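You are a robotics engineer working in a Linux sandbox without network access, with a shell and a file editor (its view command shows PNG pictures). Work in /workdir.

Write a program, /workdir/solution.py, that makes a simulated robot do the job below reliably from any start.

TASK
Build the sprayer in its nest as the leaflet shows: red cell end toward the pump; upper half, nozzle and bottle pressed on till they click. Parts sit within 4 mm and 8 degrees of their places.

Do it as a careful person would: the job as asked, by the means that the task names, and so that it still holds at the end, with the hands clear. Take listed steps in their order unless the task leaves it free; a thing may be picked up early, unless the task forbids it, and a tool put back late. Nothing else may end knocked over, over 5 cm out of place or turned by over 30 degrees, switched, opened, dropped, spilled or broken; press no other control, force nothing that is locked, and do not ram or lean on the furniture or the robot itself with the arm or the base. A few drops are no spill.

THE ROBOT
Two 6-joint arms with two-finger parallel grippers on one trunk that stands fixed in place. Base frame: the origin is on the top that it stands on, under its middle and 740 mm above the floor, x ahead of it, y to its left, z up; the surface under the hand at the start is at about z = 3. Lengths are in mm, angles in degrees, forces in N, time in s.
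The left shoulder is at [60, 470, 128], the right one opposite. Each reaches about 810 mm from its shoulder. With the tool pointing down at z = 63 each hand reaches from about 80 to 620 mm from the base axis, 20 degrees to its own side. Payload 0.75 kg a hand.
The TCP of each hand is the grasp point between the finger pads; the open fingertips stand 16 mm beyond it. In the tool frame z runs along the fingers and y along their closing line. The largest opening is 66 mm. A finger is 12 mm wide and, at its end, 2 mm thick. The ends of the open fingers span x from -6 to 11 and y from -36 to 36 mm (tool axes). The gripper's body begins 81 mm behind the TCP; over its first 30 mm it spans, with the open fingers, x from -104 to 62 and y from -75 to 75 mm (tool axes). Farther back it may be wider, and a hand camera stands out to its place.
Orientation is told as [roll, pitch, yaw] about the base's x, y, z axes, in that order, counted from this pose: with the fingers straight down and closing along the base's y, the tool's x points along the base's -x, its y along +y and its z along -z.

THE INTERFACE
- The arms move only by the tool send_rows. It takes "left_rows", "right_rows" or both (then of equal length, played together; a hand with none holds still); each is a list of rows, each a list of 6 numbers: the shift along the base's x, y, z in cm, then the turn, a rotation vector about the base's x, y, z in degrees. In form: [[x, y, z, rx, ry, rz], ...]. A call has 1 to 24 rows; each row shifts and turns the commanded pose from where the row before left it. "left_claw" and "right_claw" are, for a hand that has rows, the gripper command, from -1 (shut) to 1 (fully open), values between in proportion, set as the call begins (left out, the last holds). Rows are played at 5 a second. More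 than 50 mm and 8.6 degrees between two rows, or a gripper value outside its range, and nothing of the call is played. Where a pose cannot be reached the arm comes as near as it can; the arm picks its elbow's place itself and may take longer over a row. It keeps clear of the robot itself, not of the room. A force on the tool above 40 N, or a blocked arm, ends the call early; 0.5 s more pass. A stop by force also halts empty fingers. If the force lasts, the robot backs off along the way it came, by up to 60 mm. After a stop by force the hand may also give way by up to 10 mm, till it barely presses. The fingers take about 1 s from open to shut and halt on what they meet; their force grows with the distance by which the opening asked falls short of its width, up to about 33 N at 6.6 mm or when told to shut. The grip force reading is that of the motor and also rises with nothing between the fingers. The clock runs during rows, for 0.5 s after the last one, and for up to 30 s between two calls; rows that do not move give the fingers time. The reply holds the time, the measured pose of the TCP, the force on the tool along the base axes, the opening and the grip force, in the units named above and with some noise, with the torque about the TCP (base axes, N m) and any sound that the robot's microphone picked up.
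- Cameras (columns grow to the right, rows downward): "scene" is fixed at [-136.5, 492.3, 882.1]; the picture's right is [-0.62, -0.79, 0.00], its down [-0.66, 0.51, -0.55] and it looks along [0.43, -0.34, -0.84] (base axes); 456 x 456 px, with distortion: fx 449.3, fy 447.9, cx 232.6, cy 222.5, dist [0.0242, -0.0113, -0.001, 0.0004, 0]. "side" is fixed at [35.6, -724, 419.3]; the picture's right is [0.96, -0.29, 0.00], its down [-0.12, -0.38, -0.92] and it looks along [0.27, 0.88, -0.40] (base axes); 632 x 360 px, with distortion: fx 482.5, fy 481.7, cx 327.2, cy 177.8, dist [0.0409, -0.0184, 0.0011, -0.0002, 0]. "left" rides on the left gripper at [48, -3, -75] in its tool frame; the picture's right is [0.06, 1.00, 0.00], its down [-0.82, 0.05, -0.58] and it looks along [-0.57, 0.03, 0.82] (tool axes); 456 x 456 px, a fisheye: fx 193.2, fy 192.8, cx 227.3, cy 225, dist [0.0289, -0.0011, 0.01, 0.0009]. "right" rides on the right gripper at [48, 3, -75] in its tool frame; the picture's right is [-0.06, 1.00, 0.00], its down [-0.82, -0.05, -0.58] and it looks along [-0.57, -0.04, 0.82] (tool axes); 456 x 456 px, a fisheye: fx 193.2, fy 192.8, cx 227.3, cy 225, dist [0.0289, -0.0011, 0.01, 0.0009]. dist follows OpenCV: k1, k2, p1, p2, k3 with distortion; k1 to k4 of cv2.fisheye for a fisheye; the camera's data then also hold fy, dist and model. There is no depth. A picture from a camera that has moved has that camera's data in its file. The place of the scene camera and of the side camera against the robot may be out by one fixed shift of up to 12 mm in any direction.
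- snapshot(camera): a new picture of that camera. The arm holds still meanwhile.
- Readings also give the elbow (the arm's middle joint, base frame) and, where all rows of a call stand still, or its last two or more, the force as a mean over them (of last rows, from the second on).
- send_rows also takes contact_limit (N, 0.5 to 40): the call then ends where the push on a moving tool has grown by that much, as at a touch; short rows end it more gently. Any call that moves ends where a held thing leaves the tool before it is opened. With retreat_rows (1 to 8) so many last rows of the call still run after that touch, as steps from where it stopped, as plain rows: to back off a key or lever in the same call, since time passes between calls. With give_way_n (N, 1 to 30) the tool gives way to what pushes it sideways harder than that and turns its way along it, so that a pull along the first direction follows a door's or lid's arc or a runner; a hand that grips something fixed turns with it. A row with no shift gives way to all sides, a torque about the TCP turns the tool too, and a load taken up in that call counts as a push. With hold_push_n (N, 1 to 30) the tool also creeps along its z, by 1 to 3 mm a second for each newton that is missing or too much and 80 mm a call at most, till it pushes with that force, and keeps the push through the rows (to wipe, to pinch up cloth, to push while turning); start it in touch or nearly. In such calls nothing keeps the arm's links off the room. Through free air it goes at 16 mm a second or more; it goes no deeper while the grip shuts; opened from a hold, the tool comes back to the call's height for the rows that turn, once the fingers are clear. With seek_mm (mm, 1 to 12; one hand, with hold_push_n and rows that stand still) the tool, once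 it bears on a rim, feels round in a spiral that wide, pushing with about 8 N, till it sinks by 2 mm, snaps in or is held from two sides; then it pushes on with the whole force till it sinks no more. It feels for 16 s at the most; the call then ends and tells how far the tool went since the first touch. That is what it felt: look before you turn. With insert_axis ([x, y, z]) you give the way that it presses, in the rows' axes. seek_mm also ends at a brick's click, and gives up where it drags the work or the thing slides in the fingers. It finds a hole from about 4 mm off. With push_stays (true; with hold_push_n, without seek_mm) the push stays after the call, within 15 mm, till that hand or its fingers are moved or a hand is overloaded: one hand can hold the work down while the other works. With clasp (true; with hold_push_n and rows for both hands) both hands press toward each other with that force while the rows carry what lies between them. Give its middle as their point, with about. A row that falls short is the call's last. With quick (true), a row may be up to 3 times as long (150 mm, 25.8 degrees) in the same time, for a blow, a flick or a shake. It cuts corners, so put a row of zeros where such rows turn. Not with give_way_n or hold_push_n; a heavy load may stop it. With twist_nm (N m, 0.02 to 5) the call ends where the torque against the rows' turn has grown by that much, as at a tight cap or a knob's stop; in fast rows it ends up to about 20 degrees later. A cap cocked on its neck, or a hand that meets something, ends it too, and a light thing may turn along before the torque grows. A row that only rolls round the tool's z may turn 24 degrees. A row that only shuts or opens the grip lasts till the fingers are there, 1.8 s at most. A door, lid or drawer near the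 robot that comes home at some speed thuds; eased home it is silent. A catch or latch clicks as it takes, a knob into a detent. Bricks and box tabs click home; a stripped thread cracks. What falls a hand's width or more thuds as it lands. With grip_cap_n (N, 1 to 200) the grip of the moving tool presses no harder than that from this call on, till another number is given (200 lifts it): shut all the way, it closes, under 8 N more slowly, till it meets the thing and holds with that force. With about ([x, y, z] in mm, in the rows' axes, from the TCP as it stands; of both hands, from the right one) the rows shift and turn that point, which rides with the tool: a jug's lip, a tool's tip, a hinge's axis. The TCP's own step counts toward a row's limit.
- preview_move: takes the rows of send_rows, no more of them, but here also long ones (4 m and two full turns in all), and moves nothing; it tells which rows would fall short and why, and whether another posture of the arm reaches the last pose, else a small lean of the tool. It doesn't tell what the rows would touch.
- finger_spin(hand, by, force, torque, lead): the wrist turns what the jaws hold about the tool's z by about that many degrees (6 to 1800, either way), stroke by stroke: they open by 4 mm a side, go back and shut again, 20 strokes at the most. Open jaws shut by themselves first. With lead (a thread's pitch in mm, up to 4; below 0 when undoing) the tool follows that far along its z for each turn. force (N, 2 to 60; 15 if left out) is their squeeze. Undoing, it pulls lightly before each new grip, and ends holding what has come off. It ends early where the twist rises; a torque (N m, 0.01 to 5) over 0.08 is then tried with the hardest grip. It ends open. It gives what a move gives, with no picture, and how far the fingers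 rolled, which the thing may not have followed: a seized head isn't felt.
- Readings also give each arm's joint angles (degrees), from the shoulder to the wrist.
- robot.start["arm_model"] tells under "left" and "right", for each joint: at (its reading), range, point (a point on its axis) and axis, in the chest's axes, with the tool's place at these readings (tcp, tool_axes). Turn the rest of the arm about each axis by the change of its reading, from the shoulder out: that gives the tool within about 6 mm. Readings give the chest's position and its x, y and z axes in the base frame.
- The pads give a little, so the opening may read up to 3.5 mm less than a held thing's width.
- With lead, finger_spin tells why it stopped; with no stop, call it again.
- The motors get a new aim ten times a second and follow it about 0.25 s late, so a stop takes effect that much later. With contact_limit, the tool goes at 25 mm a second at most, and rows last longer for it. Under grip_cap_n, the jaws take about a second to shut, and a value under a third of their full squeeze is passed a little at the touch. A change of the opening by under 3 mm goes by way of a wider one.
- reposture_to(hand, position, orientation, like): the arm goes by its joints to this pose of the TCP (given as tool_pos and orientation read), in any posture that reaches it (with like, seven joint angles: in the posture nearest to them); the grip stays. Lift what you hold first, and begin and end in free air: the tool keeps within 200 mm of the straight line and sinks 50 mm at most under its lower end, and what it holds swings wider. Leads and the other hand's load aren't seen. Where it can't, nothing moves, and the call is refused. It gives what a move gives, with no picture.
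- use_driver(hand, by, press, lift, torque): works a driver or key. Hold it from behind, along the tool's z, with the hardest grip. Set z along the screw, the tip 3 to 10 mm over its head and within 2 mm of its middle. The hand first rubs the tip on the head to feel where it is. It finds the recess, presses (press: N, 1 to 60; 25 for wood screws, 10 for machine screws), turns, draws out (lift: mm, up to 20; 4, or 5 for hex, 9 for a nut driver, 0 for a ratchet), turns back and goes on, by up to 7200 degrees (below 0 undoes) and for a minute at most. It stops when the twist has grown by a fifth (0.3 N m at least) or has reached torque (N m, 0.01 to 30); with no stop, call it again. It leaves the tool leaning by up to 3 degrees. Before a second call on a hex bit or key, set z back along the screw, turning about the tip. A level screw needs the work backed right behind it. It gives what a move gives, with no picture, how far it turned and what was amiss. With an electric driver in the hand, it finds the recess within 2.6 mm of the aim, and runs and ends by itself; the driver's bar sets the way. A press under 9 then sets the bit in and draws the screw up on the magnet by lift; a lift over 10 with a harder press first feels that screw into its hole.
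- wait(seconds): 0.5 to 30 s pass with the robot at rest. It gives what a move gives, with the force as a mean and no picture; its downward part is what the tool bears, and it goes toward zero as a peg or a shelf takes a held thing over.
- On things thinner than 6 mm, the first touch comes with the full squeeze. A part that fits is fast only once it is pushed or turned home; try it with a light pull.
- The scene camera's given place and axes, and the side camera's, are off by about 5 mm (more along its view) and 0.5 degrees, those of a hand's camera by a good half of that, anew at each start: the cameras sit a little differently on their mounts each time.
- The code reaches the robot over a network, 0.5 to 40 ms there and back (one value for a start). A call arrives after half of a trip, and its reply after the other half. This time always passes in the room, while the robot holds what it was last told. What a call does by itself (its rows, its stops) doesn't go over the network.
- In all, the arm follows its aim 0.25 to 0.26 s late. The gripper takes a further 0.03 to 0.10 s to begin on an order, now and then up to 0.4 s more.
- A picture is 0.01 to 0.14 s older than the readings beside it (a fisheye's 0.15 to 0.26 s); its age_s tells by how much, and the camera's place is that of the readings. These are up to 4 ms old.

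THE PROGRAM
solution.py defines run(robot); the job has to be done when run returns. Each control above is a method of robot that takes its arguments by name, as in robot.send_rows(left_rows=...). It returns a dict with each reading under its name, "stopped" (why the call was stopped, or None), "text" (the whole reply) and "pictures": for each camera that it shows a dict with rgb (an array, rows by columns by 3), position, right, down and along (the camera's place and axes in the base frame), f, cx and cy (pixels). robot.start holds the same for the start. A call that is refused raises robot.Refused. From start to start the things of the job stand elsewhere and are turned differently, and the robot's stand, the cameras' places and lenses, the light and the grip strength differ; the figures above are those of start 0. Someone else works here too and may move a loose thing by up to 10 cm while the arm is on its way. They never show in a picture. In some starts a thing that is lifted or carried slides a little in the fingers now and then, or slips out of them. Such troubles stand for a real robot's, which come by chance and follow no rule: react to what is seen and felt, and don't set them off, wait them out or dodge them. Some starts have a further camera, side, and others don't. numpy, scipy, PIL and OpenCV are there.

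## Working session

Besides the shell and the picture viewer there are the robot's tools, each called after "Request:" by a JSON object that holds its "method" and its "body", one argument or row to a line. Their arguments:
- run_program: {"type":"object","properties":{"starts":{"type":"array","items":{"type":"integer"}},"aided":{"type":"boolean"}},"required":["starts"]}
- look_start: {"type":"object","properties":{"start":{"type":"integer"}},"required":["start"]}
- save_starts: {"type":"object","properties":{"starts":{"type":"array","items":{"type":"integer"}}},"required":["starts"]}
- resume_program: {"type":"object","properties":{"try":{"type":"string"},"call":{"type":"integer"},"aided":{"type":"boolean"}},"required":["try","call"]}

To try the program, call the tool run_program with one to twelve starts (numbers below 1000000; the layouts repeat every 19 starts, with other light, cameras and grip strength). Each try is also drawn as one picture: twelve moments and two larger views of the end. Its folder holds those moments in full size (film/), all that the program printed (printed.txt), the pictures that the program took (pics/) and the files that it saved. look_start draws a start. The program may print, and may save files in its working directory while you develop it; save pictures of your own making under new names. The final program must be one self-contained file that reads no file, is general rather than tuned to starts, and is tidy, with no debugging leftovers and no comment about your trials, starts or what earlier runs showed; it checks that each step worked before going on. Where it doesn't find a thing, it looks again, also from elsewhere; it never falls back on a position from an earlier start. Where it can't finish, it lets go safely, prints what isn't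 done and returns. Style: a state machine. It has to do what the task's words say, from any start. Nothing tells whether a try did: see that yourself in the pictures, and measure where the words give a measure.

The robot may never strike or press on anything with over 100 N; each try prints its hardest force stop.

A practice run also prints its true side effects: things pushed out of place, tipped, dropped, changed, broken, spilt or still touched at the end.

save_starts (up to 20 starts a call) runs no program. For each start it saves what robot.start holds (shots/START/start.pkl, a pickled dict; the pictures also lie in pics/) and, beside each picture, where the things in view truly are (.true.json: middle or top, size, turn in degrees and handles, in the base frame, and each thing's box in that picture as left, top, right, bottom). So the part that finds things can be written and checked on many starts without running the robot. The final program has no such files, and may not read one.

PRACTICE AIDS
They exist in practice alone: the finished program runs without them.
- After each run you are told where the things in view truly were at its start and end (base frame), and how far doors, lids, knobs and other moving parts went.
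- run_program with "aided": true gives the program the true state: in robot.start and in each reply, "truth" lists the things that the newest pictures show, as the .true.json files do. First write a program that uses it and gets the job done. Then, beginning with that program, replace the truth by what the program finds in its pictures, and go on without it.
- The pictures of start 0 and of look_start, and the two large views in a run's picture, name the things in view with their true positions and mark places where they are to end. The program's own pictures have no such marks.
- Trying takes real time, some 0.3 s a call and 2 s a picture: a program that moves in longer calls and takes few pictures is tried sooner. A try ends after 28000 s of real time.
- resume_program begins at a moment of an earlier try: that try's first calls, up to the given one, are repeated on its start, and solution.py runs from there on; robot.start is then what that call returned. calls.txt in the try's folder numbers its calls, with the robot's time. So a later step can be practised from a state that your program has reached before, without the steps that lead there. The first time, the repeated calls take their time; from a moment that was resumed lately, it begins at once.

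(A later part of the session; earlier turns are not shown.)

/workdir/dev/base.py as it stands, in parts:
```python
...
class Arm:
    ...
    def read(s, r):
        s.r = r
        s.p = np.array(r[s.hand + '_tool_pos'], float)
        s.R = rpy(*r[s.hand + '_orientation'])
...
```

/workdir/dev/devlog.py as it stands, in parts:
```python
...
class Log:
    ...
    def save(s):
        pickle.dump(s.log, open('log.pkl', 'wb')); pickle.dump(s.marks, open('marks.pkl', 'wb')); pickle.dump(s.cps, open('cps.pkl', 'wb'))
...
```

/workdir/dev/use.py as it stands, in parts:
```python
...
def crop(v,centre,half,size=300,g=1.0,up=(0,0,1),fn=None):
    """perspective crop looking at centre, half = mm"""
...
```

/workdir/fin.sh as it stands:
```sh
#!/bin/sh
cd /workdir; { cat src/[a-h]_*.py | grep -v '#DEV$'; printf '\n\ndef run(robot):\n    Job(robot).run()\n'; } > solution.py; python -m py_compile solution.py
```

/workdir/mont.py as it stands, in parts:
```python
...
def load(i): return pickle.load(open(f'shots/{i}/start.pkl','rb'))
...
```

View /tmp/m306.png

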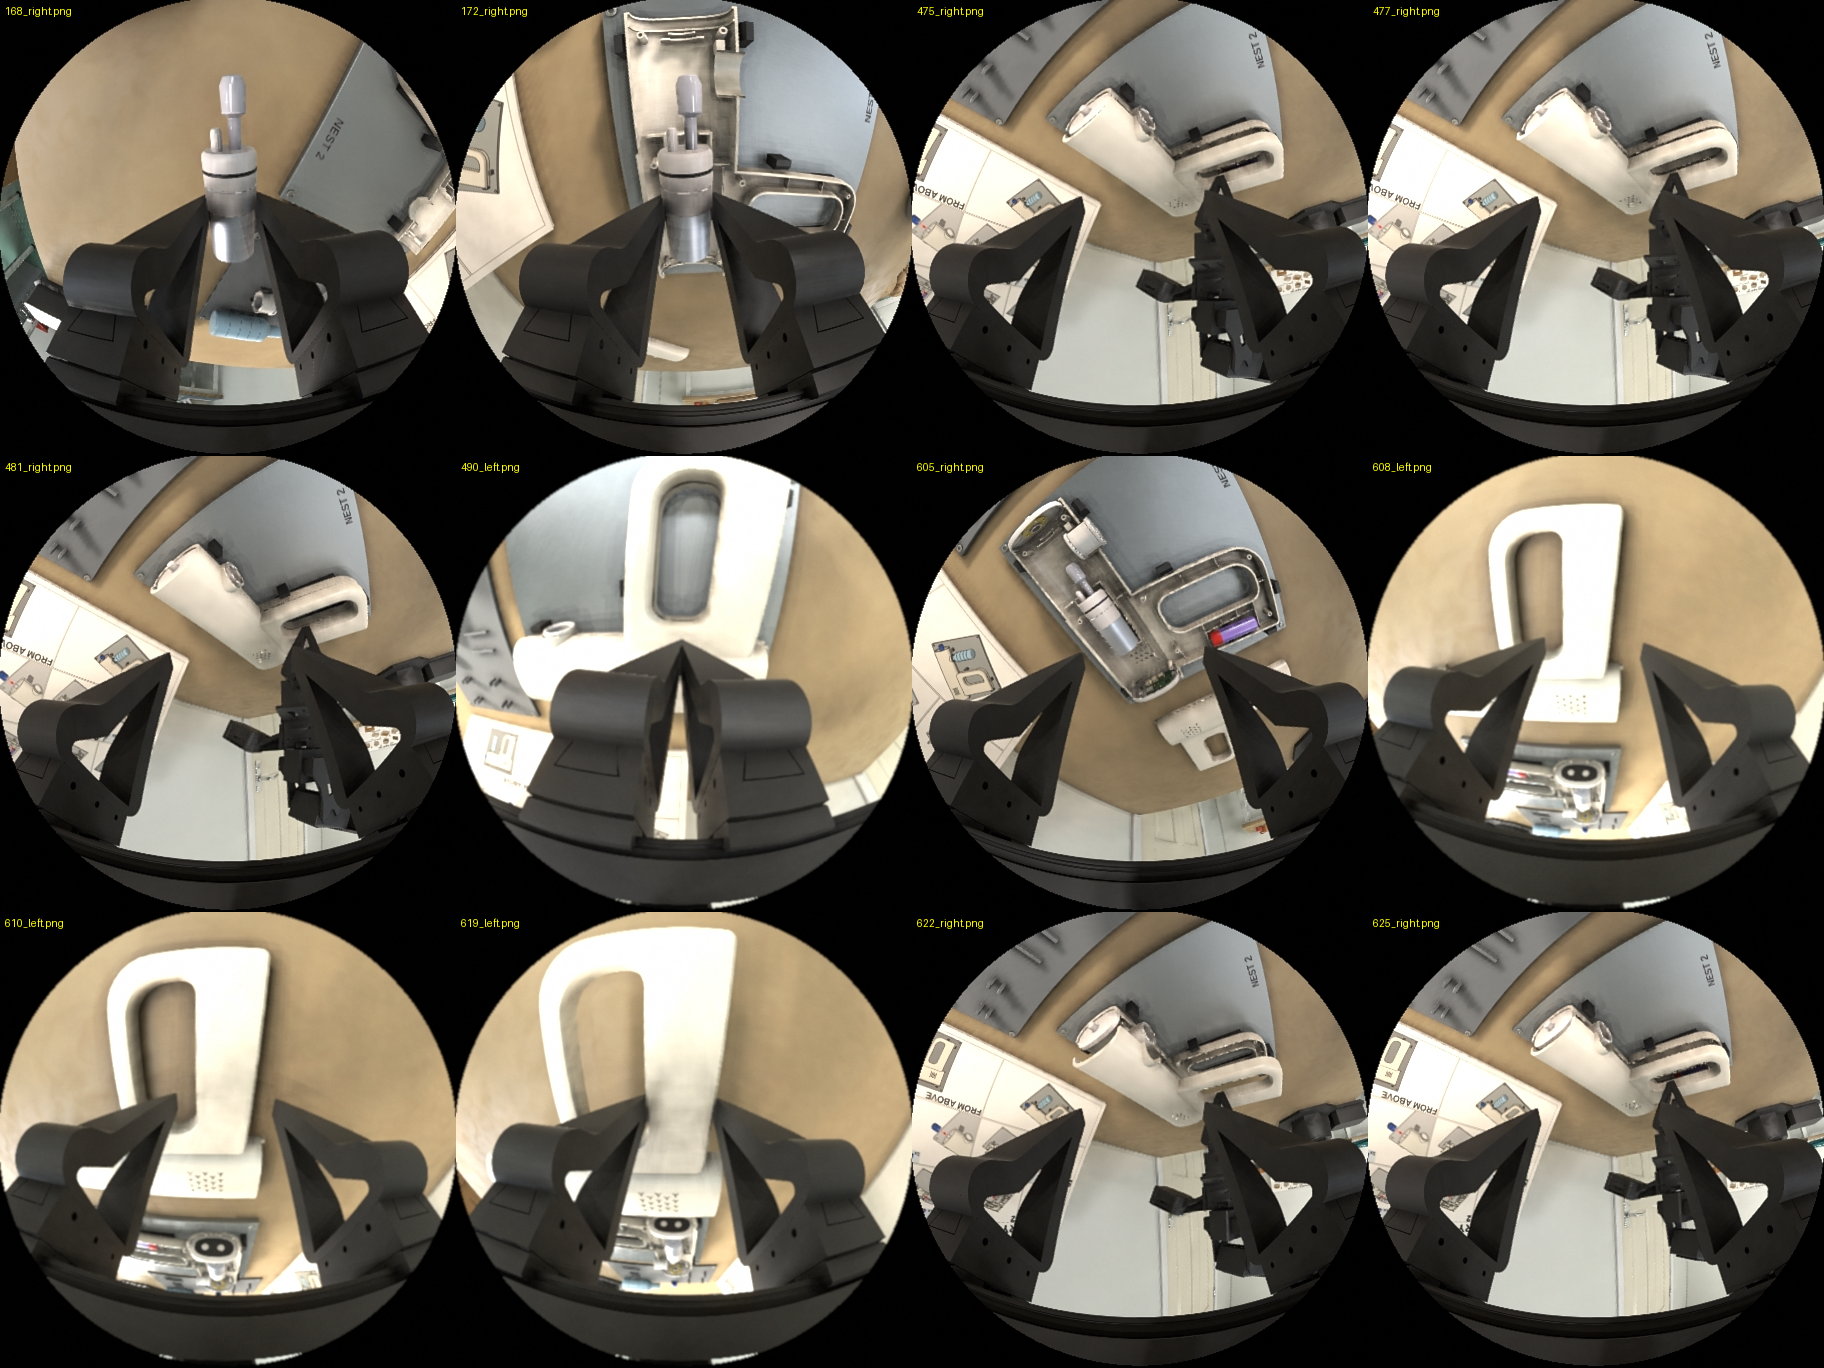

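```bash
cd /workdir && python -c "
from PIL import Image, ImageDraw
fs=['runs/075_start306/pics/%s.png'%n for n in '142_right 145_left 146_left 605_right'.split()]
im=Image.new('RGB',(456*3+900,900))
for i,f in enumerate(fs[:3]): im.paste(Image.open(f).convert('RGB'),(456*i,0))
im.paste(Image.open(fs[3]).convert('RGB').crop((240,90,390,240)).resize((900,900),Image.LANCZOS),(456*3,0))
for i,n in enumerate('149_left 151_left 155_right'.split()): im.paste(Image.open('runs/075_start306/pics/%s.png'%n).convert('RGB'),(456*i,450))
im.save('/tmp/m306b.png')
"; python - <<'E'
import pickle,glob,os,numpy as np,re
out=[]
for d in sorted(glob.glob('/workdir/runs/0[67]*_start*')):
    if not os.path.exists(d+'/log.pkl') or not os.path.exists(d+'/dbg.txt'): continue
    st=[(m.group(1),m.group(2),int(m.group(3))) for m in re.finditer(r'STATE (\w+) (.+?) call (\d+)',open(d+'/dbg.txt').read())]
    c=[a for s,t,a in st if s=='close']
    if not c: continue
    L=pickle.load(open(d+'/log.pkl','rb')); T={}
    for l in L[:c[-1]]:
        tr={t['name']:t for t in (l[2] or {}).get('truth',[])}
        if 'purple battery cell' in tr and 'lower housing half' in tr: T=tr
    if T:
        a,b=T['purple battery cell'],T['lower housing half']
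        out.append((d[-12:],(np.array(a['centre'])-b['centre']).tolist(),a['yaw']-b['yaw']))
import collections
print(collections.Counter((tuple(o[1]),o[2]) for o in out).most_common())
E
```

```text
[(((-39.0, 79.0, 5.0), 0.0), 5), (((-39.0, 80.0, 5.0), 0.0), 5), (((-41.0, 79.0, 5.0), 0.0), 5), (((-38.0, 80.0, 5.0), 0.0), 4), (((-38.0, 79.0, 5.0), 0.0), 3), (((-37.0, 80.0, 5.0), 0.0), 2), (((-40.0, 80.0, 5.0), 0.0), 2), (((-41.0, 80.0, 5.0), 1.0), 2), (((-38.0, 80.0, 5.0), 1.0), 2), (((-37.0, 81.0, 5.0), 0.0), 1), (((-41.0, 80.0, 5.0), -1.0), 1), (((-40.0, 80.0, 5.0), 1.0), 1), (((-43.0, 79.0, 5.0), 0.0), 1), (((-40.0, 81.0, 5.0), 2.0), 1), (((-41.0, 79.0, 5.0), 1.0), 1), (((-40.0, 79.0, 5.0), -1.0), 1), (((-41.0, 80.0, 5.0), 0.0), 1), (((-42.0, 80.0, 5.0), 0.0), 1), (((-38.0, 82.0, 5.0), 0.0), 1), (((-40.0, 81.0, 5.0), -1.0), 1), (((-39.0, 79.0, 5.0), -1.0), 1), (((-40.0, 80.0, 5.0), -1.0), 1), (((-38.0, 81.0, 5.0), 2.0), 1), (((-40.0, 80.0, 5.0), 180.0), 1), (((-38.0, 82.0, 5.0), 1.0), 1), (((-40.0, 82.0, 5.0), -1.0), 1), (((-39.0, 79.0, 5.0), 1.0), 1), (((-40.0, 79.0, 5.0), 0.0), 1)]
```

View /tmp/m306b.png

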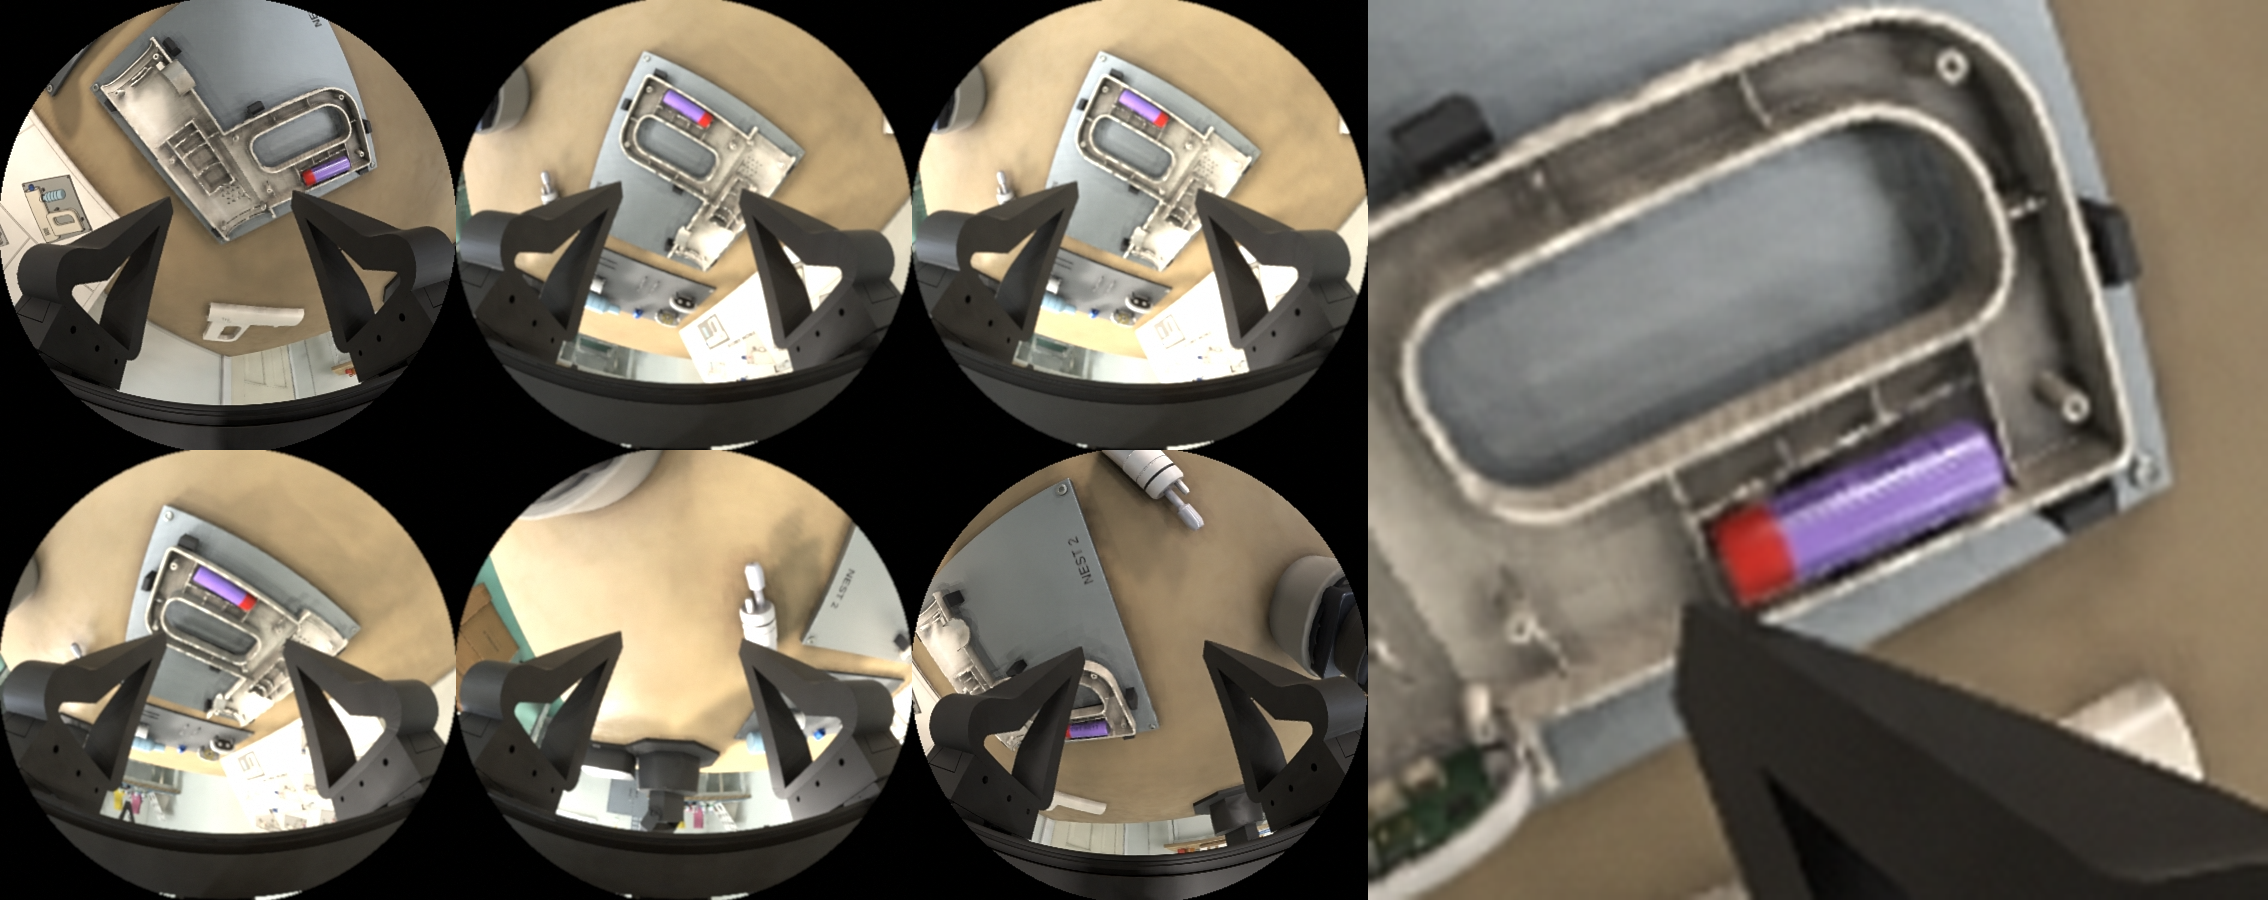

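```bash
cd /workdir && python - <<'E'
import pickle,glob,os,numpy as np,re
from PIL import Image
for d in sorted(glob.glob('/workdir/runs/0[67]*_start*')):
    if not os.path.exists(d+'/log.pkl') or not os.path.exists(d+'/dbg.txt'): continue
    st=[(m.group(1),m.group(2),int(m.group(3))) for m in re.finditer(r'STATE (\w+) (.+?) call (\d+)',open(d+'/dbg.txt').read())]
    c=[a for s,t,a in st if s=='close']
    if not c: continue
    L=pickle.load(open(d+'/log.pkl','rb')); T={}
    for i,l in enumerate(L[:c[-1]]):
        tr={t['name']:t for t in (l[2] or {}).get('truth',[])}
        if 'purple battery cell' in tr and 'lower housing half' in tr: T=tr; k=i
    if T:
        a,b=T['purple battery cell'],T['lower housing half']
        if abs(a['yaw']-b['yaw'])>90:
            print(d,k,a,b)
            ks=[i for i,l in enumerate(L[:c[-1]]) if l[0]=='snapshot' and any('cell' in t['name'] for t in l[2].get('truth',[]))][-3:]
            im=Image.new('RGB',(456*3,456))
            for j,i in enumerate(ks): im.paste(Image.fromarray(list(L[i][2]['pictures'].values())[0]['rgb']),(456*j,0))
            im.save('/tmp/rev.png')
E
```

```text
/workdir/runs/072_start261 464 {'name': 'purple battery cell', 'centre': [193.0, 110.0, 23.0], 'size': [15.0, 50.0, 14.0], 'yaw': 90.0, 'tilt': 180, 'foot_top_z': [16.0, 30.0]} {'name': 'lower housing half', 'centre': [233.0, 30.0, 18.0], 'size': [200.0, 181.0, 20.0], 'yaw': -90.0, 'tilt': 0, 'foot_top_z': [8.0, 28.0]}
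```

View /tmp/rev.png

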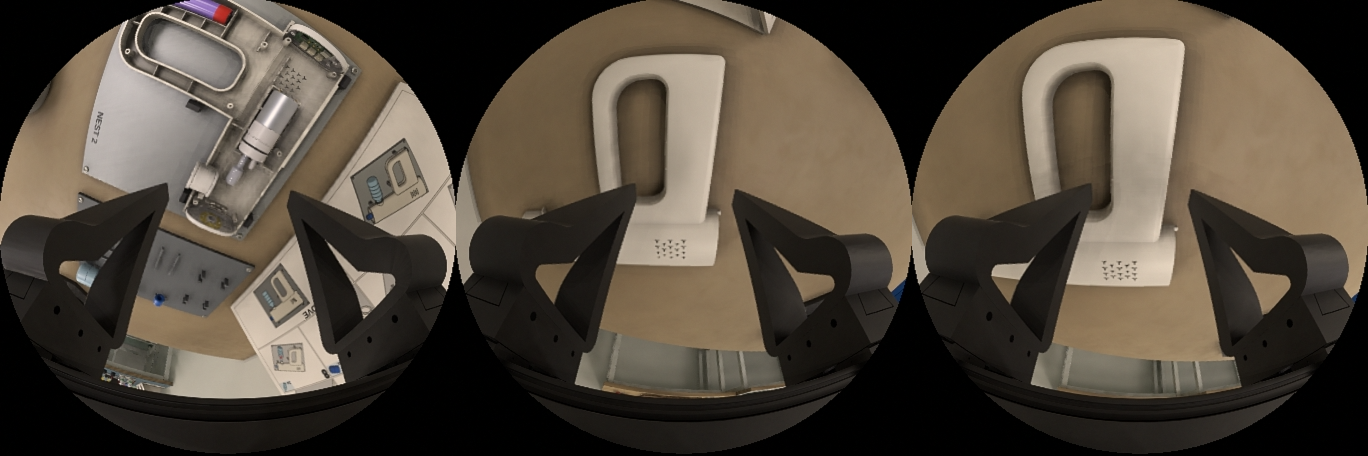

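```bash
cd /workdir && ./fin.sh && awk 'length>120' solution.py; python dev/lint.py; grep -n "dbg\|DEV\|open(\|pickle\|truth" solution.py; md5sum solution.py; cp solution.py solution_078.py; rm -rf src_078; cp -r src src_078
```

```text
undefined set()
nodoc ['spin', 'inv', 'carry', 'raised', 'norm', 'unit', 'heading', 'box', 'end_plate', 'handle_grips', 'red_end', 'roughness', 'ribs', 'smooth_back', 'lying', 'rod_grips', 'run', 'pixels', 'pose', 'state', 'restore', 'enlist', 'add', 'loosen', 'memo', 'recall', 'error_map', 'state', 'restore', 'snap', 'go', 'look', 'others', 'home', 'send_home', 'mate', 'surroundings', 'run', 'target', 'in_the_way', 'pick_up', 'shown', 'blocked', 'worst', 'shifted', 'over', 'sight', 'tool', 'height', 'over']
020e720c3c45a02ce19fa87c49f17437  solution.py
```

Request:
{"method": "run_program", "body": {
  "starts": [300,312,313,314,315,316,317,318,319,320,321,322]
}}

```text
start 300: the program ran to its end; ended at 2151 s after 1309 calls; force stops 0; side effects: none; picture: runs/078_start300/film.png
truly, at the start (base frame, mm): lower housing half middle [141.0, 260.0, 8.0], turned -71.0 degrees; sprayer pump middle [200.0, -77.0, 20.0], turned 127.0 degrees; purple battery cell middle [267.0, -357.0, 7.0], turned -45.0 degrees; flanged bottle collar middle [180.0, -211.0, 20.0], turned -90.0 degrees; black-keyed switch panel middle [345.0, -174.0, 23.0], turned 0.0 degrees; muzzle plate middle [345.0, -251.0, 23.0], turned 0.0 degrees; upper housing half middle [504.0, 313.0, 10.0], turned 22.0 degrees; spray nozzle middle [284.0, -277.0, 15.0], turned 0.0 degrees; sprayer bottle middle [189.0, -272.0, 24.0], turned -90.0 degrees; sprayer leaflet middle [519.0, -96.0, 133.0], turned -86.0 degrees
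truly, at the end (base frame, mm): lower housing half middle [234.0, 31.0, 18.0], turned -90.0 degrees; sprayer pump middle [294.0, 29.0, 28.0], turned -90.0 degrees; purple battery cell middle [197.0, 112.0, 23.0], turned 89.0 degrees; flanged bottle collar middle [267.0, -27.0, 28.0], turned -90.0 degrees; black-keyed switch panel middle [293.0, 126.0, 28.0], turned 0.0 degrees; muzzle plate middle [295.0, -64.0, 31.0], turned 0.0 degrees; upper housing half middle [233.0, 268.0, 10.0], turned -180.0 degrees; spray nozzle middle [285.0, -278.0, 15.0], turned -1.0 degrees; sprayer bottle middle [187.0, -273.0, 24.0], turned -90.0 degrees; sprayer leaflet middle [519.0, -96.0, 133.0], turned -86.0 degrees
truly, parts that move: door lever turns from 0 (shut) to 40 (open) degrees: -0 at the start, -0 to -0 on the way, -0 at the end
Setback: the right arm was stopped: stopped in row 1 (right hand): the held thing left the tool; the commanded pose is now the measured one
Setback: a pose is out of the left arm's reach
Setback: a latch has come undone
Setback: the upper half has not clicked
Setback: the upper half has not clicked
Setback: the muzzle plate has left its seat
Setback: the muzzle plate is not where it was
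Setback: the muzzle plate is not where it was
Setback: the muzzle plate is not where it was
Setback: the muzzle plate is not where it was
Setback: a finger meets something beside the muzzle plate
Setback: a finger meets something beside the muzzle plate
Setback: a finger meets something beside the muzzle plate
Setback: a finger meets something beside the muzzle plate
Setback: a finger meets something beside the muzzle plate
Setback: the muzzle plate is not where it was
Setback: the muzzle plate is not where it was
Not done: muzzle plate, upper half, nozzle, bottle

start 312: the program ran to its end; ended at 709 s after 556 calls; force stops 0; side effects: none; picture: runs/078_start312/film.png
truly, at the start (base frame, mm): lower housing half middle [203.0, 250.0, 8.0], turned -105.0 degrees; sprayer pump middle [243.0, -83.0, 20.0], turned -33.0 degrees; purple battery cell middle [214.0, 17.0, 15.0], turned 146.0 degrees; flanged bottle collar middle [230.0, -261.0, 20.0], turned -90.0 degrees; black-keyed switch panel middle [395.0, -224.0, 23.0], turned 0.0 degrees; muzzle plate middle [395.0, -301.0, 23.0], turned 0.0 degrees; upper housing half middle [497.0, 308.0, 10.0], turned 134.0 degrees; spray nozzle middle [334.0, -327.0, 15.0], turned 0.0 degrees; sprayer bottle middle [239.0, -322.0, 24.0], turned -90.0 degrees; sprayer leaflet middle [569.0, -91.0, 133.0], turned -87.0 degrees
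truly, at the end (base frame, mm): lower housing half middle [284.0, -21.0, 18.0], turned -89.0 degrees; sprayer pump middle [343.0, -22.0, 28.0], turned -89.0 degrees; purple battery cell middle [243.0, 59.0, 23.0], turned -88.0 degrees; flanged bottle collar middle [317.0, -79.0, 28.0], turned -91.0 degrees; black-keyed switch panel middle [342.0, 73.0, 28.0], turned 1.0 degrees; muzzle plate middle [344.0, -120.0, 28.0], turned 1.0 degrees; upper housing half middle [284.0, -21.0, 38.0], turned -90.0 degrees; spray nozzle middle [345.0, -128.0, 28.0], turned 0.0 degrees; sprayer bottle middle [271.0, -78.0, 27.0], turned -91.0 degrees; sprayer leaflet middle [569.0, -91.0, 133.0], turned -87.0 degrees
The sprayer is built.

start 313: the program ran to its end; ended at 813 s after 586 calls; force stops 0; side effects: none; picture: runs/078_start313/film.png
truly, at the start (base frame, mm): lower housing half middle [21.0, 251.0, 8.0], turned -69.0 degrees; sprayer pump middle [149.0, -106.0, 15.0], turned 28.0 degrees; purple battery cell middle [120.0, 7.0, 15.0], turned 76.0 degrees; flanged bottle collar middle [80.0, -211.0, 20.0], turned -90.0 degrees; black-keyed switch panel middle [245.0, -175.0, 23.0], turned 0.0 degrees; muzzle plate middle [245.0, -251.0, 23.0], turned 0.0 degrees; upper housing half middle [351.0, 405.0, 10.0], turned -139.0 degrees; spray nozzle middle [184.0, -277.0, 15.0], turned 0.0 degrees; sprayer bottle middle [89.0, -272.0, 24.0], turned -90.0 degrees; sprayer leaflet middle [424.0, -98.0, 133.0], turned -90.0 degrees
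truly, at the end (base frame, mm): lower housing half middle [133.0, 30.0, 18.0], turned -89.0 degrees; sprayer pump middle [193.0, 29.0, 28.0], turned -89.0 degrees; purple battery cell middle [95.0, 110.0, 23.0], turned -89.0 degrees; flanged bottle collar middle [167.0, -27.0, 28.0], turned -89.0 degrees; black-keyed switch panel middle [191.0, 125.0, 28.0], turned 1.0 degrees; muzzle plate middle [195.0, -68.0, 28.0], turned 1.0 degrees; upper housing half middle [134.0, 30.0, 38.0], turned -89.0 degrees; spray nozzle middle [195.0, -77.0, 28.0], turned 1.0 degrees; sprayer bottle middle [122.0, -28.0, 28.0], turned -89.0 degrees; sprayer leaflet middle [424.0, -98.0, 133.0], turned -90.0 degrees
truly, parts that move: door lever turns from 0 (shut) to 40 (open) degrees: -0 at the start, -0 to -0 on the way, -0 at the end
Setback: the lower half has swung in the fingers
The sprayer is built.

start 314: the program ran to its end; ended at 698 s after 512 calls; force stops 0; side effects: none; picture: runs/078_start314/film.png
truly, at the start (base frame, mm): lower housing half middle [163.0, 250.0, 8.0], turned -59.0 degrees; sprayer pump middle [345.0, -429.0, 12.0], turned 30.0 degrees; purple battery cell middle [337.0, -168.0, 12.0], turned -40.0 degrees; flanged bottle collar middle [230.0, -261.0, 20.0], turned -90.0 degrees; black-keyed switch panel middle [395.0, -224.0, 23.0], turned 0.0 degrees; muzzle plate middle [395.0, -301.0, 23.0], turned 0.0 degrees; upper housing half middle [482.0, 336.0, 10.0], turned 66.0 degrees; spray nozzle middle [334.0, -327.0, 15.0], turned 0.0 degrees; sprayer bottle middle [239.0, -322.0, 24.0], turned -90.0 degrees; sprayer leaflet middle [559.0, -212.0, 133.0], turned -84.0 degrees
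truly, at the end (base frame, mm): lower housing half middle [284.0, -20.0, 18.0], turned -89.0 degrees; sprayer pump middle [343.0, -21.0, 28.0], turned -89.0 degrees; purple battery cell middle [244.0, 61.0, 23.0], turned -91.0 degrees; flanged bottle collar middle [317.0, -77.0, 28.0], turned -90.0 degrees; black-keyed switch panel middle [341.0, 76.0, 28.0], turned 1.0 degrees; muzzle plate middle [345.0, -118.0, 28.0], turned 1.0 degrees; upper housing half middle [284.0, -20.0, 38.0], turned -89.0 degrees; spray nozzle middle [345.0, -127.0, 28.0], turned 0.0 degrees; sprayer bottle middle [271.0, -77.0, 27.0], turned -90.0 degrees; sprayer leaflet middle [559.0, -212.0, 133.0], turned -84.0 degrees
The sprayer is built.

start 315: the program ran to its end; ended at 996 s after 799 calls; force stops 0; side effects: none; picture: runs/078_start315/film.png
truly, at the start (base frame, mm): lower housing half middle [259.0, 277.0, 8.0], turned -96.0 degrees; sprayer pump middle [360.0, -369.0, 12.0], turned 90.0 degrees; purple battery cell middle [286.0, -7.0, 15.0], turned 163.0 degrees; flanged bottle collar middle [230.0, -211.0, 20.0], turned -90.0 degrees; black-keyed switch panel middle [395.0, -175.0, 23.0], turned 0.0 degrees; muzzle plate middle [395.0, -251.0, 23.0], turned 0.0 degrees; upper housing half middle [544.0, 235.0, 10.0], turned 91.0 degrees; spray nozzle middle [334.0, -277.0, 15.0], turned 0.0 degrees; sprayer bottle middle [239.0, -272.0, 24.0], turned -90.0 degrees; sprayer leaflet middle [557.0, -107.0, 133.0], turned -91.0 degrees
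truly, at the end (base frame, mm): lower housing half middle [284.0, 31.0, 18.0], turned -90.0 degrees; sprayer pump middle [344.0, 30.0, 28.0], turned -89.0 degrees; purple battery cell middle [244.0, 111.0, 23.0], turned -90.0 degrees; flanged bottle collar middle [317.0, -26.0, 28.0], turned -90.0 degrees; black-keyed switch panel middle [344.0, 125.0, 28.0], turned 0.0 degrees; muzzle plate middle [344.0, -68.0, 28.0], turned 0.0 degrees; upper housing half middle [284.0, 31.0, 38.0], turned -90.0 degrees; spray nozzle middle [344.0, -77.0, 27.0], turned -1.0 degrees; sprayer bottle middle [272.0, -27.0, 27.0], turned -90.0 degrees; sprayer leaflet middle [557.0, -107.0, 133.0], turned -91.0 degrees
truly, parts that move: door lever turns from 0 (shut) to 40 (open) degrees: -0 at the start, -0 to -0 on the way, -0 at the end
Setback: the pump is not where it was
Setback: the upper half has swung in the fingers
The sprayer is built.

start 316: the program ran to its end; ended at 763 s after 455 calls; force stops 0; side effects: none; picture: runs/078_start316/film.png
truly, at the start (base frame, mm): lower housing half middle [345.0, 250.0, 8.0], turned -55.0 degrees; sprayer pump middle [99.0, -108.0, 12.0], turned -34.0 degrees; purple battery cell middle [293.0, -87.0, 15.0], turned 179.0 degrees; flanged bottle collar middle [280.0, -261.0, 20.0], turned -90.0 degrees; black-keyed switch panel middle [445.0, -224.0, 23.0], turned 0.0 degrees; muzzle plate middle [445.0, -301.0, 23.0], turned 0.0 degrees; upper housing half middle [611.0, 258.0, 10.0], turned 81.0 degrees; spray nozzle middle [384.0, -327.0, 15.0], turned 0.0 degrees; sprayer bottle middle [289.0, -322.0, 24.0], turned -90.0 degrees; sprayer leaflet middle [615.0, -108.0, 133.0], turned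 -93.0 degrees
truly, at the end (base frame, mm): lower housing half middle [334.0, -19.0, 18.0], turned -89.0 degrees; sprayer pump middle [393.0, -19.0, 28.0], turned -89.0 degrees; purple battery cell middle [293.0, 61.0, 23.0], turned -89.0 degrees; flanged bottle collar middle [367.0, -76.0, 28.0], turned -89.0 degrees; black-keyed switch panel middle [265.0, -68.0, 12.0], turned -108.0 degrees; muzzle plate middle [297.0, -97.0, 15.0], turned 37.0 degrees; upper housing half middle [611.0, 258.0, 10.0], turned 81.0 degrees; spray nozzle middle [384.0, -327.0, 15.0], turned 0.0 degrees; sprayer bottle middle [289.0, -322.0, 24.0], turned -90.0 degrees
Setback: the switch panel is not where it was
Setback: a pose is out of the left arm's reach
Setback: the switch panel is not where it was
Setback: the switch panel lies where no hand can take it
Setback: the switch panel is not where it was
Setback: the fingers did not close on the switch panel
Setback: the switch panel is not where it was
Setback: the switch panel lies where no hand can take it
Setback: the switch panel lies where no hand can take it
Setback: the switch panel lies where no hand can take it
Setback: the switch panel lies where no hand can take it
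Setback: the switch panel is not where it was
Not done: switch panel, upper half, nozzle, bottle

start 317: the program ran to its end; ended at 738 s after 544 calls; force stops 0; side effects: none; picture: runs/078_start317/film.png
truly, at the start (base frame, mm): lower housing half middle [175.0, 196.0, 8.0], turned -53.0 degrees; sprayer pump middle [119.0, -49.0, 20.0], turned -68.0 degrees; purple battery cell middle [172.0, 33.0, 15.0], turned 86.0 degrees; flanged bottle collar middle [130.0, -261.0, 20.0], turned -90.0 degrees; black-keyed switch panel middle [295.0, -224.0, 23.0], turned 0.0 degrees; muzzle plate middle [295.0, -301.0, 23.0], turned 0.0 degrees; upper housing half middle [437.0, 384.0, 10.0], turned 104.0 degrees; spray nozzle middle [234.0, -327.0, 15.0], turned 0.0 degrees; sprayer bottle middle [139.0, -322.0, 24.0], turned -90.0 degrees; sprayer leaflet middle [454.0, -139.0, 133.0], turned -85.0 degrees
truly, at the end (base frame, mm): lower housing half middle [184.0, -19.0, 18.0], turned -89.0 degrees; sprayer pump middle [243.0, -24.0, 28.0], turned -89.0 degrees; purple battery cell middle [145.0, 60.0, 23.0], turned -90.0 degrees; flanged bottle collar middle [217.0, -77.0, 28.0], turned -90.0 degrees; black-keyed switch panel middle [241.0, 75.0, 28.0], turned 1.0 degrees; muzzle plate middle [245.0, -118.0, 28.0], turned 1.0 degrees; upper housing half middle [184.0, -19.0, 38.0], turned -89.0 degrees; spray nozzle middle [245.0, -127.0, 27.0], turned 1.0 degrees; sprayer bottle middle [171.0, -77.0, 27.0], turned -91.0 degrees; sprayer leaflet middle [454.0, -139.0, 133.0], turned -85.0 degrees
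Setback: the left arm was stopped: stopped in row 11 (left hand): the held thing left the tool; the commanded pose is now the measured one
The sprayer is built.

start 318: the program ran to its end; ended at 857 s after 574 calls; force stops 0; side effects: none; picture: runs/078_start318/film.png
truly, at the start (base frame, mm): lower housing half middle [219.0, 317.0, 8.0], turned -98.0 degrees; sprayer pump middle [267.0, -96.0, 20.0], turned -116.0 degrees; purple battery cell middle [181.0, -362.0, 7.0], turned -112.0 degrees; flanged bottle collar middle [180.0, -211.0, 20.0], turned -90.0 degrees; black-keyed switch panel middle [345.0, -175.0, 23.0], turned 0.0 degrees; muzzle plate middle [345.0, -251.0, 23.0], turned 0.0 degrees; upper housing half middle [468.0, 330.0, 10.0], turned 22.0 degrees; spray nozzle middle [284.0, -277.0, 15.0], turned 0.0 degrees; sprayer bottle middle [189.0, -272.0, 24.0], turned -90.0 degrees; sprayer leaflet middle [498.0, -26.0, 133.0], turned -87.0 degrees
truly, at the end (base frame, mm): lower housing half middle [234.0, 32.0, 18.0], turned -90.0 degrees; sprayer pump middle [294.0, 30.0, 28.0], turned -90.0 degrees; purple battery cell middle [193.0, 112.0, 23.0], turned 90.0 degrees; flanged bottle collar middle [268.0, -26.0, 28.0], turned -89.0 degrees; black-keyed switch panel middle [293.0, 126.0, 28.0], turned 0.0 degrees; muzzle plate middle [295.0, -67.0, 28.0], turned 0.0 degrees; upper housing half middle [234.0, 32.0, 38.0], turned -90.0 degrees; spray nozzle middle [294.0, -77.0, 27.0], turned -1.0 degrees; sprayer bottle middle [222.0, -26.0, 27.0], turned -89.0 degrees; sprayer leaflet middle [498.0, -26.0, 133.0], turned -87.0 degrees
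Setback: the lower half has swung in the fingers
The sprayer is built.

start 319: the program ran to its end; ended at 742 s after 518 calls; force stops 0; side effects: none; picture: runs/078_start319/film.png
truly, at the start (base frame, mm): lower housing half middle [141.0, 260.0, 8.0], turned -71.0 degrees; sprayer pump middle [200.0, -77.0, 20.0], turned 127.0 degrees; purple battery cell middle [267.0, -357.0, 7.0], turned -45.0 degrees; flanged bottle collar middle [180.0, -211.0, 20.0], turned -90.0 degrees; black-keyed switch panel middle [345.0, -174.0, 23.0], turned 0.0 degrees; muzzle plate middle [345.0, -251.0, 23.0], turned 0.0 degrees; upper housing half middle [504.0, 313.0, 10.0], turned 22.0 degrees; spray nozzle middle [284.0, -277.0, 15.0], turned 0.0 degrees; sprayer bottle middle [189.0, -272.0, 24.0], turned -90.0 degrees; sprayer leaflet middle [519.0, -96.0, 133.0], turned -86.0 degrees
truly, at the end (base frame, mm): lower housing half middle [234.0, 30.0, 18.0], turned -89.0 degrees; sprayer pump middle [293.0, 28.0, 28.0], turned -89.0 degrees; purple battery cell middle [194.0, 110.0, 23.0], turned -90.0 degrees; flanged bottle collar middle [267.0, -28.0, 28.0], turned -90.0 degrees; black-keyed switch panel middle [292.0, 125.0, 28.0], turned 1.0 degrees; muzzle plate middle [295.0, -68.0, 28.0], turned 1.0 degrees; upper housing half middle [234.0, 30.0, 38.0], turned -89.0 degrees; spray nozzle middle [295.0, -78.0, 28.0], turned 0.0 degrees; sprayer bottle middle [221.0, -27.0, 27.0], turned -90.0 degrees; sprayer leaflet middle [519.0, -96.0, 133.0], turned -86.0 degrees
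The sprayer is built.

start 320: the program ran to its end; ended at 661 s after 514 calls; force stops 0; side effects: none; picture: runs/078_start320/film.png
truly, at the start (base frame, mm): lower housing half middle [222.0, 252.0, 8.0], turned -76.0 degrees; sprayer pump middle [269.0, -192.0, 18.0], turned 89.0 degrees; purple battery cell middle [344.0, -112.0, 11.0], turned -134.0 degrees; flanged bottle collar middle [180.0, -211.0, 20.0], turned -90.0 degrees; black-keyed switch panel middle [345.0, -175.0, 23.0], turned 0.0 degrees; muzzle plate middle [345.0, -251.0, 23.0], turned 0.0 degrees; upper housing half middle [479.0, 363.0, 10.0], turned 97.0 degrees; spray nozzle middle [284.0, -277.0, 15.0], turned 0.0 degrees; sprayer bottle middle [189.0, -272.0, 24.0], turned -90.0 degrees; sprayer leaflet middle [521.0, -76.0, 133.0], turned -89.0 degrees
truly, at the end (base frame, mm): lower housing half middle [234.0, 30.0, 18.0], turned -89.0 degrees; sprayer pump middle [293.0, 25.0, 28.0], turned -89.0 degrees; purple battery cell middle [193.0, 109.0, 23.0], turned -89.0 degrees; flanged bottle collar middle [267.0, -28.0, 28.0], turned -91.0 degrees; black-keyed switch panel middle [292.0, 124.0, 28.0], turned 0.0 degrees; muzzle plate middle [294.0, -69.0, 28.0], turned 1.0 degrees; upper housing half middle [234.0, 30.0, 38.0], turned -89.0 degrees; spray nozzle middle [295.0, -78.0, 27.0], turned 1.0 degrees; sprayer bottle middle [221.0, -27.0, 27.0], turned -91.0 degrees; sprayer leaflet middle [521.0, -76.0, 133.0], turned -89.0 degrees
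The sprayer is built.

start 321: the program ran to its end; ended at 764 s after 586 calls; force stops 0; side effects: none; picture: runs/078_start321/film.png
truly, at the start (base frame, mm): lower housing half middle [277.0, 322.0, 8.0], turned -112.0 degrees; sprayer pump middle [357.0, 67.0, 20.0], turned 143.0 degrees; purple battery cell middle [440.0, -129.0, 13.0], turned -79.0 degrees; flanged bottle collar middle [280.0, -211.0, 20.0], turned -90.0 degrees; black-keyed switch panel middle [445.0, -175.0, 23.0], turned 0.0 degrees; muzzle plate middle [445.0, -251.0, 23.0], turned 0.0 degrees; upper housing half middle [527.0, 366.0, 10.0], turned -89.0 degrees; spray nozzle middle [384.0, -277.0, 15.0], turned 0.0 degrees; sprayer bottle middle [289.0, -272.0, 24.0], turned -90.0 degrees; sprayer leaflet middle [610.0, -74.0, 133.0], turned -86.0 degrees
truly, at the end (base frame, mm): lower housing half middle [334.0, 31.0, 18.0], turned -89.0 degrees; sprayer pump middle [393.0, 27.0, 28.0], turned -89.0 degrees; purple battery cell middle [295.0, 110.0, 23.0], turned -89.0 degrees; flanged bottle collar middle [367.0, -27.0, 28.0], turned -91.0 degrees; black-keyed switch panel middle [392.0, 125.0, 28.0], turned 1.0 degrees; muzzle plate middle [394.0, -68.0, 28.0], turned 1.0 degrees; upper housing half middle [334.0, 31.0, 38.0], turned -89.0 degrees; spray nozzle middle [395.0, -77.0, 28.0], turned 0.0 degrees; sprayer bottle middle [321.0, -26.0, 27.0], turned -91.0 degrees
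The sprayer is built.

start 322: the program ran to its end; ended at 800 s after 613 calls; force stops 0; side effects: none; picture: runs/078_start322/film.png
truly, at the start (base frame, mm): lower housing half middle [314.0, 220.0, 8.0], turned -117.0 degrees; sprayer pump middle [424.0, -482.0, 12.0], turned -145.0 degrees; purple battery cell middle [218.0, -239.0, 13.0], turned 59.0 degrees; flanged bottle collar middle [280.0, -311.0, 20.0], turned -90.0 degrees; black-keyed switch panel middle [445.0, -275.0, 23.0], turned 0.0 degrees; muzzle plate middle [445.0, -351.0, 23.0], turned 0.0 degrees; upper housing half middle [590.0, 349.0, 10.0], turned -153.0 degrees; spray nozzle middle [384.0, -377.0, 15.0], turned 0.0 degrees; sprayer bottle middle [289.0, -372.0, 24.0], turned -90.0 degrees; sprayer leaflet middle [605.0, -202.0, 133.0], turned -88.0 degrees
truly, at the end (base frame, mm): lower housing half middle [334.0, -69.0, 18.0], turned -89.0 degrees; sprayer pump middle [393.0, -73.0, 28.0], turned -89.0 degrees; purple battery cell middle [293.0, 14.0, 23.0], turned -91.0 degrees; flanged bottle collar middle [367.0, -126.0, 28.0], turned -90.0 degrees; black-keyed switch panel middle [392.0, 26.0, 28.0], turned 1.0 degrees; muzzle plate middle [395.0, -167.0, 28.0], turned 1.0 degrees; upper housing half middle [334.0, -69.0, 38.0], turned -89.0 degrees; spray nozzle middle [395.0, -177.0, 28.0], turned 0.0 degrees; sprayer bottle middle [321.0, -127.0, 27.0], turned -90.0 degrees; sprayer leaflet middle [605.0, -202.0, 133.0], turned -88.0 degrees
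truly, parts that move: door lever turns from 0 (shut) to 40 (open) degrees: -0 at the start, -0 to -0 on the way, -0 at the end
Setback: the lower half does not lie in the fingers as it should
Setback: the pump is not where it was
The sprayer is built.
```

```bash
cd /workdir && md5sum solution.py solution_078.py && python - <<'E'
import glob
for run in ('078_start316','078_start300'):
    snaps=[l.split() for l in open('/workdir/runs/%s/calls.txt'%run) if 'snapshot' in l]
    pics=sorted((f.split('/')[-1] for f in glob.glob('/workdir/runs/%s/pics/*.png'%run) if not f.split('/')[-1].startswith('000')),key=lambda n:int(n.split('_')[0]))
    print(run,len(snaps),len(pics))
    print(' '.join('%s@%d:%s'%(s[0],float(s[1]),p[:-4].replace('_left','l').replace('_right','r')) for s,p in zip(snaps,pics)))
E
```

```text
020e720c3c45a02ce19fa87c49f17437  solution.py
020e720c3c45a02ce19fa87c49f17437  solution_078.py
078_start316 118 118
2@0:002l 4@1:004r 7@7:008l 10@15:012r 12@18:014r 14@21:017r 16@24:019r 18@28:022r 20@31:024r 23@40:028l 25@45:031l 27@49:033l 29@51:036l 31@55:038l 33@59:041l 35@60:043l 42@69:051l 44@72:054l 47@75:057l 51@79:062l 63@90:076l 70@103:085r 72@106:088r 74@107:090r 82@117:099r 84@121:102r 87@124:105r 89@125:107r 95@133:114r 99@145:120l 102@152:123r 104@157:126r 106@159:128r 114@168:137r 116@172:139r 119@177:143r 121@179:145r 135@194:160r 137@200:163r 139@203:165r 141@205:167r 149@214:176r 151@217:178r 154@220:181r 165@231:193r 177@244:206r 182@250:212r 184@255:214r 186@256:216r 193@265:224r 195@267:226r 198@270:229r 211@284:243r 219@292:251r 222@294:255r 233@305:266r 238@311:272r 240@317:274r 243@325:277r 245@326:280r 253@335:288r 255@340:290r 269@363:306l 271@365:308l 278@378:315r 280@380:317r 283@388:321l 285@390:323l 302@413:341r 305@422:344l 310@433:350r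 312@435:352r 314@438:354r 316@441:356r 319@448:359l 322@454:363r 324@457:365r 326@461:367r 329@468:370l 332@474:373r 336@494:378r 338@498:380r 340@503:382l 345@513:387r 347@516:390r 349@522:392r 351@524:394r 361@539:404r 363@547:407r 365@548:409r 375@560:419r 377@562:421r 387@578:432r 391@592:436l 397@608:442r 399@610:445r 401@613:447r 403@616:449r 405@619:451r 407@622:453r 409@626:455r 412@633:458l 415@639:461r 419@658:466r 421@662:468r 423@666:470r 425@669:472r 429@687:476r 431@691:479r 433@695:481r 435@698:483r 439@717:487r 441@720:489r 443@724:491r 445@727:493r 449@745:498r 451@749:500r 453@755:502l
078_start300 266 266
2@0:002l 4@1:004r 7@7:008l 9@12:011l 11@15:013l 14@23:017r 17@32:021l 19@38:024l 22@46:028r 24@51:031r 27@59:035l 29@63:038l 31@67:040l 34@78:044r 37@87:048l 40@95:052r 43@102:056l 45@104:058l 53@114:068l 55@117:071l 58@120:074l 60@121:076l 68@129:085l 74@138:093l 77@174:097r 79@175:099r 87@185:108r 89@189:110r 98@203:121l 101@211:124r 104@220:128l 110@228:135l 112@231:137l 114@232:139l 122@242:148l 124@247:150l 127@249:153l 129@251:155l 138@261:165l 140@266:167l 143@273:171r 145@276:173r 147@278:175r 156@288:185r 159@297:188r 162@299:191r 164@301:193r 178@315:208r 181@323:212l 184@331:215r 186@332:217r 193@340:225r 195@343:227r 198@346:230r 211@359:244r 218@365:251r 223@371:256r 225@376:259r 227@378:261r 234@386:268r 236@388:270r 239@392:273r 250@404:285r 268@422:304r 279@432:315r 284@438:320r 286@444:323r 288@450:325r 290@452:327r 302@465:339r 304@468:342r 317@493:356l 319@494:358l 327@503:366l 329@506:368l 332@509:371l 347@525:387l 357@535:397l 362@541:402l 364@545:404l 367@555:408l 369@557:410l 380@569:421l 384@578:425r 387@581:429r 391@585:433r 414@611:457l 428@630:471r 430@632:473r 437@640:480r 439@643:482r 441@644:485r 445@648:489r 460@665:504r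 476@688:521l 490@705:535l 505@723:551l 522@742:568l 540@763:587l 555@780:602l 571@799:619l 586@816:634l 603@836:652l 619@855:668l 636@874:685l 652@892:702l 671@914:721l 688@934:739l 704@953:755l 721@977:773l 723@978:775l 731@988:783l 733@993:785l 748@1012:800l 752@1022:804r 756@1032:809l 758@1034:811l 765@1042:818l 768@1050:821r 771@1053:824r 774@1055:827r 787@1068:840r 790@1071:843r 793@1073:846r 802@1082:855r 810@1093:864l 825@1111:879l 838@1127:892l 856@1147:911l 872@1166:927l 887@1187:942l 889@1189:944l 902@1202:957l 904@1207:960l 919@1227:975l 923@1237:979r 927@1248:983l 931@1253:987l 934@1260:990r 936@1262:992r 938@1266:994r 941@1272:998l 945@1285:1002r 951@1300:1008l 953@1302:1010l 955@1304:1012l 957@1307:1014l 960@1315:1017r 962@1318:1019r 965@1327:1022l 967@1330:1024l 970@1336:1027r 972@1339:1029r 975@1346:1033l 977@1349:1035l 979@1352:1037l 982@1362:1040r 985@1370:1043l 987@1372:1045r 989@1376:1047l 991@1379:1049l 993@1382:1051r 995@1385:1053r 997@1391:1055l 1000@1399:1058r 1003@1410:1061l 1006@1420:1065r 1010@1432:1069l 1012@1436:1071l 1014@1439:1073l 1016@1442:1075l 1018@1445:1077l 1022@1456:1081r 1024@1459:1083r 1028@1469:1087l 1032@1478:1091r 1034@1482:1093r 1037@1490:1097l 1039@1494:1099l 1041@1497:1101l 1044@1506:1104r 1046@1509:1106r 1049@1518:1109l 1052@1524:1112r 1055@1531:1115l 1057@1534:1117l 1060@1541:1120r 1063@1549:1123l 1065@1552:1125l 1069@1562:1129r 1072@1571:1133l 1074@1575:1135l 1077@1582:1138r 1082@1591:1143l 1084@1593:1145l 1086@1596:1147l 1088@1599:1149l 1091@1606:1152r 1094@1614:1155l 1096@1618:1157l 1099@1626:1160r 1101@1630:1162r 1103@1633:1164r 1106@1640:1167l 1108@1643:1169l 1110@1646:1171l 1113@1656:1175r 1115@1659:1177r 1120@1669:1182l 1123@1676:1185r 1126@1684:1188l 1129@1692:1191r 1131@1695:1193r 1133@1698:1195r 1136@1704:1198l 1139@1712:1201r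 1141@1716:1203r 1143@1719:1205r 1146@1728:1208l 1148@1730:1210l 1151@1736:1213r 1153@1739:1215l 1155@1742:1217l 1158@1750:1221r 1160@1753:1223l 1163@1757:1226r 1165@1761:1228l 1167@1764:1230l 1169@1767:1232l 1171@1771:1234l 1173@1777:1236l 1176@1785:1239r 1181@1794:1244l 1184@1800:1247r 1186@1803:1249r 1188@1806:1251r 1191@1813:1254l 1193@1815:1256l 1196@1823:1259r 1198@1826:1261r 1201@1836:1264l 1204@1843:1268r 1206@1847:1270r 1208@1869:1272r 1210@1870:1274r 1218@1882:1282l 1222@1912:1286r 1224@1914:1288r 1234@1934:1298l 1237@1956:1302r 1239@1958:1304r 1248@1969:1313l 1252@1996:1317r 1254@1998:1319r 1264@2018:1329l 1267@2041:1332r 1269@2042:1334r 1281@2056:1346l 1285@2086:1351r 1287@2088:1353r 1295@2102:1361l 1298@2108:1364r 1300@2112:1366r 1302@2116:1368r 1304@2142:1370r 1306@2143:1372r
```

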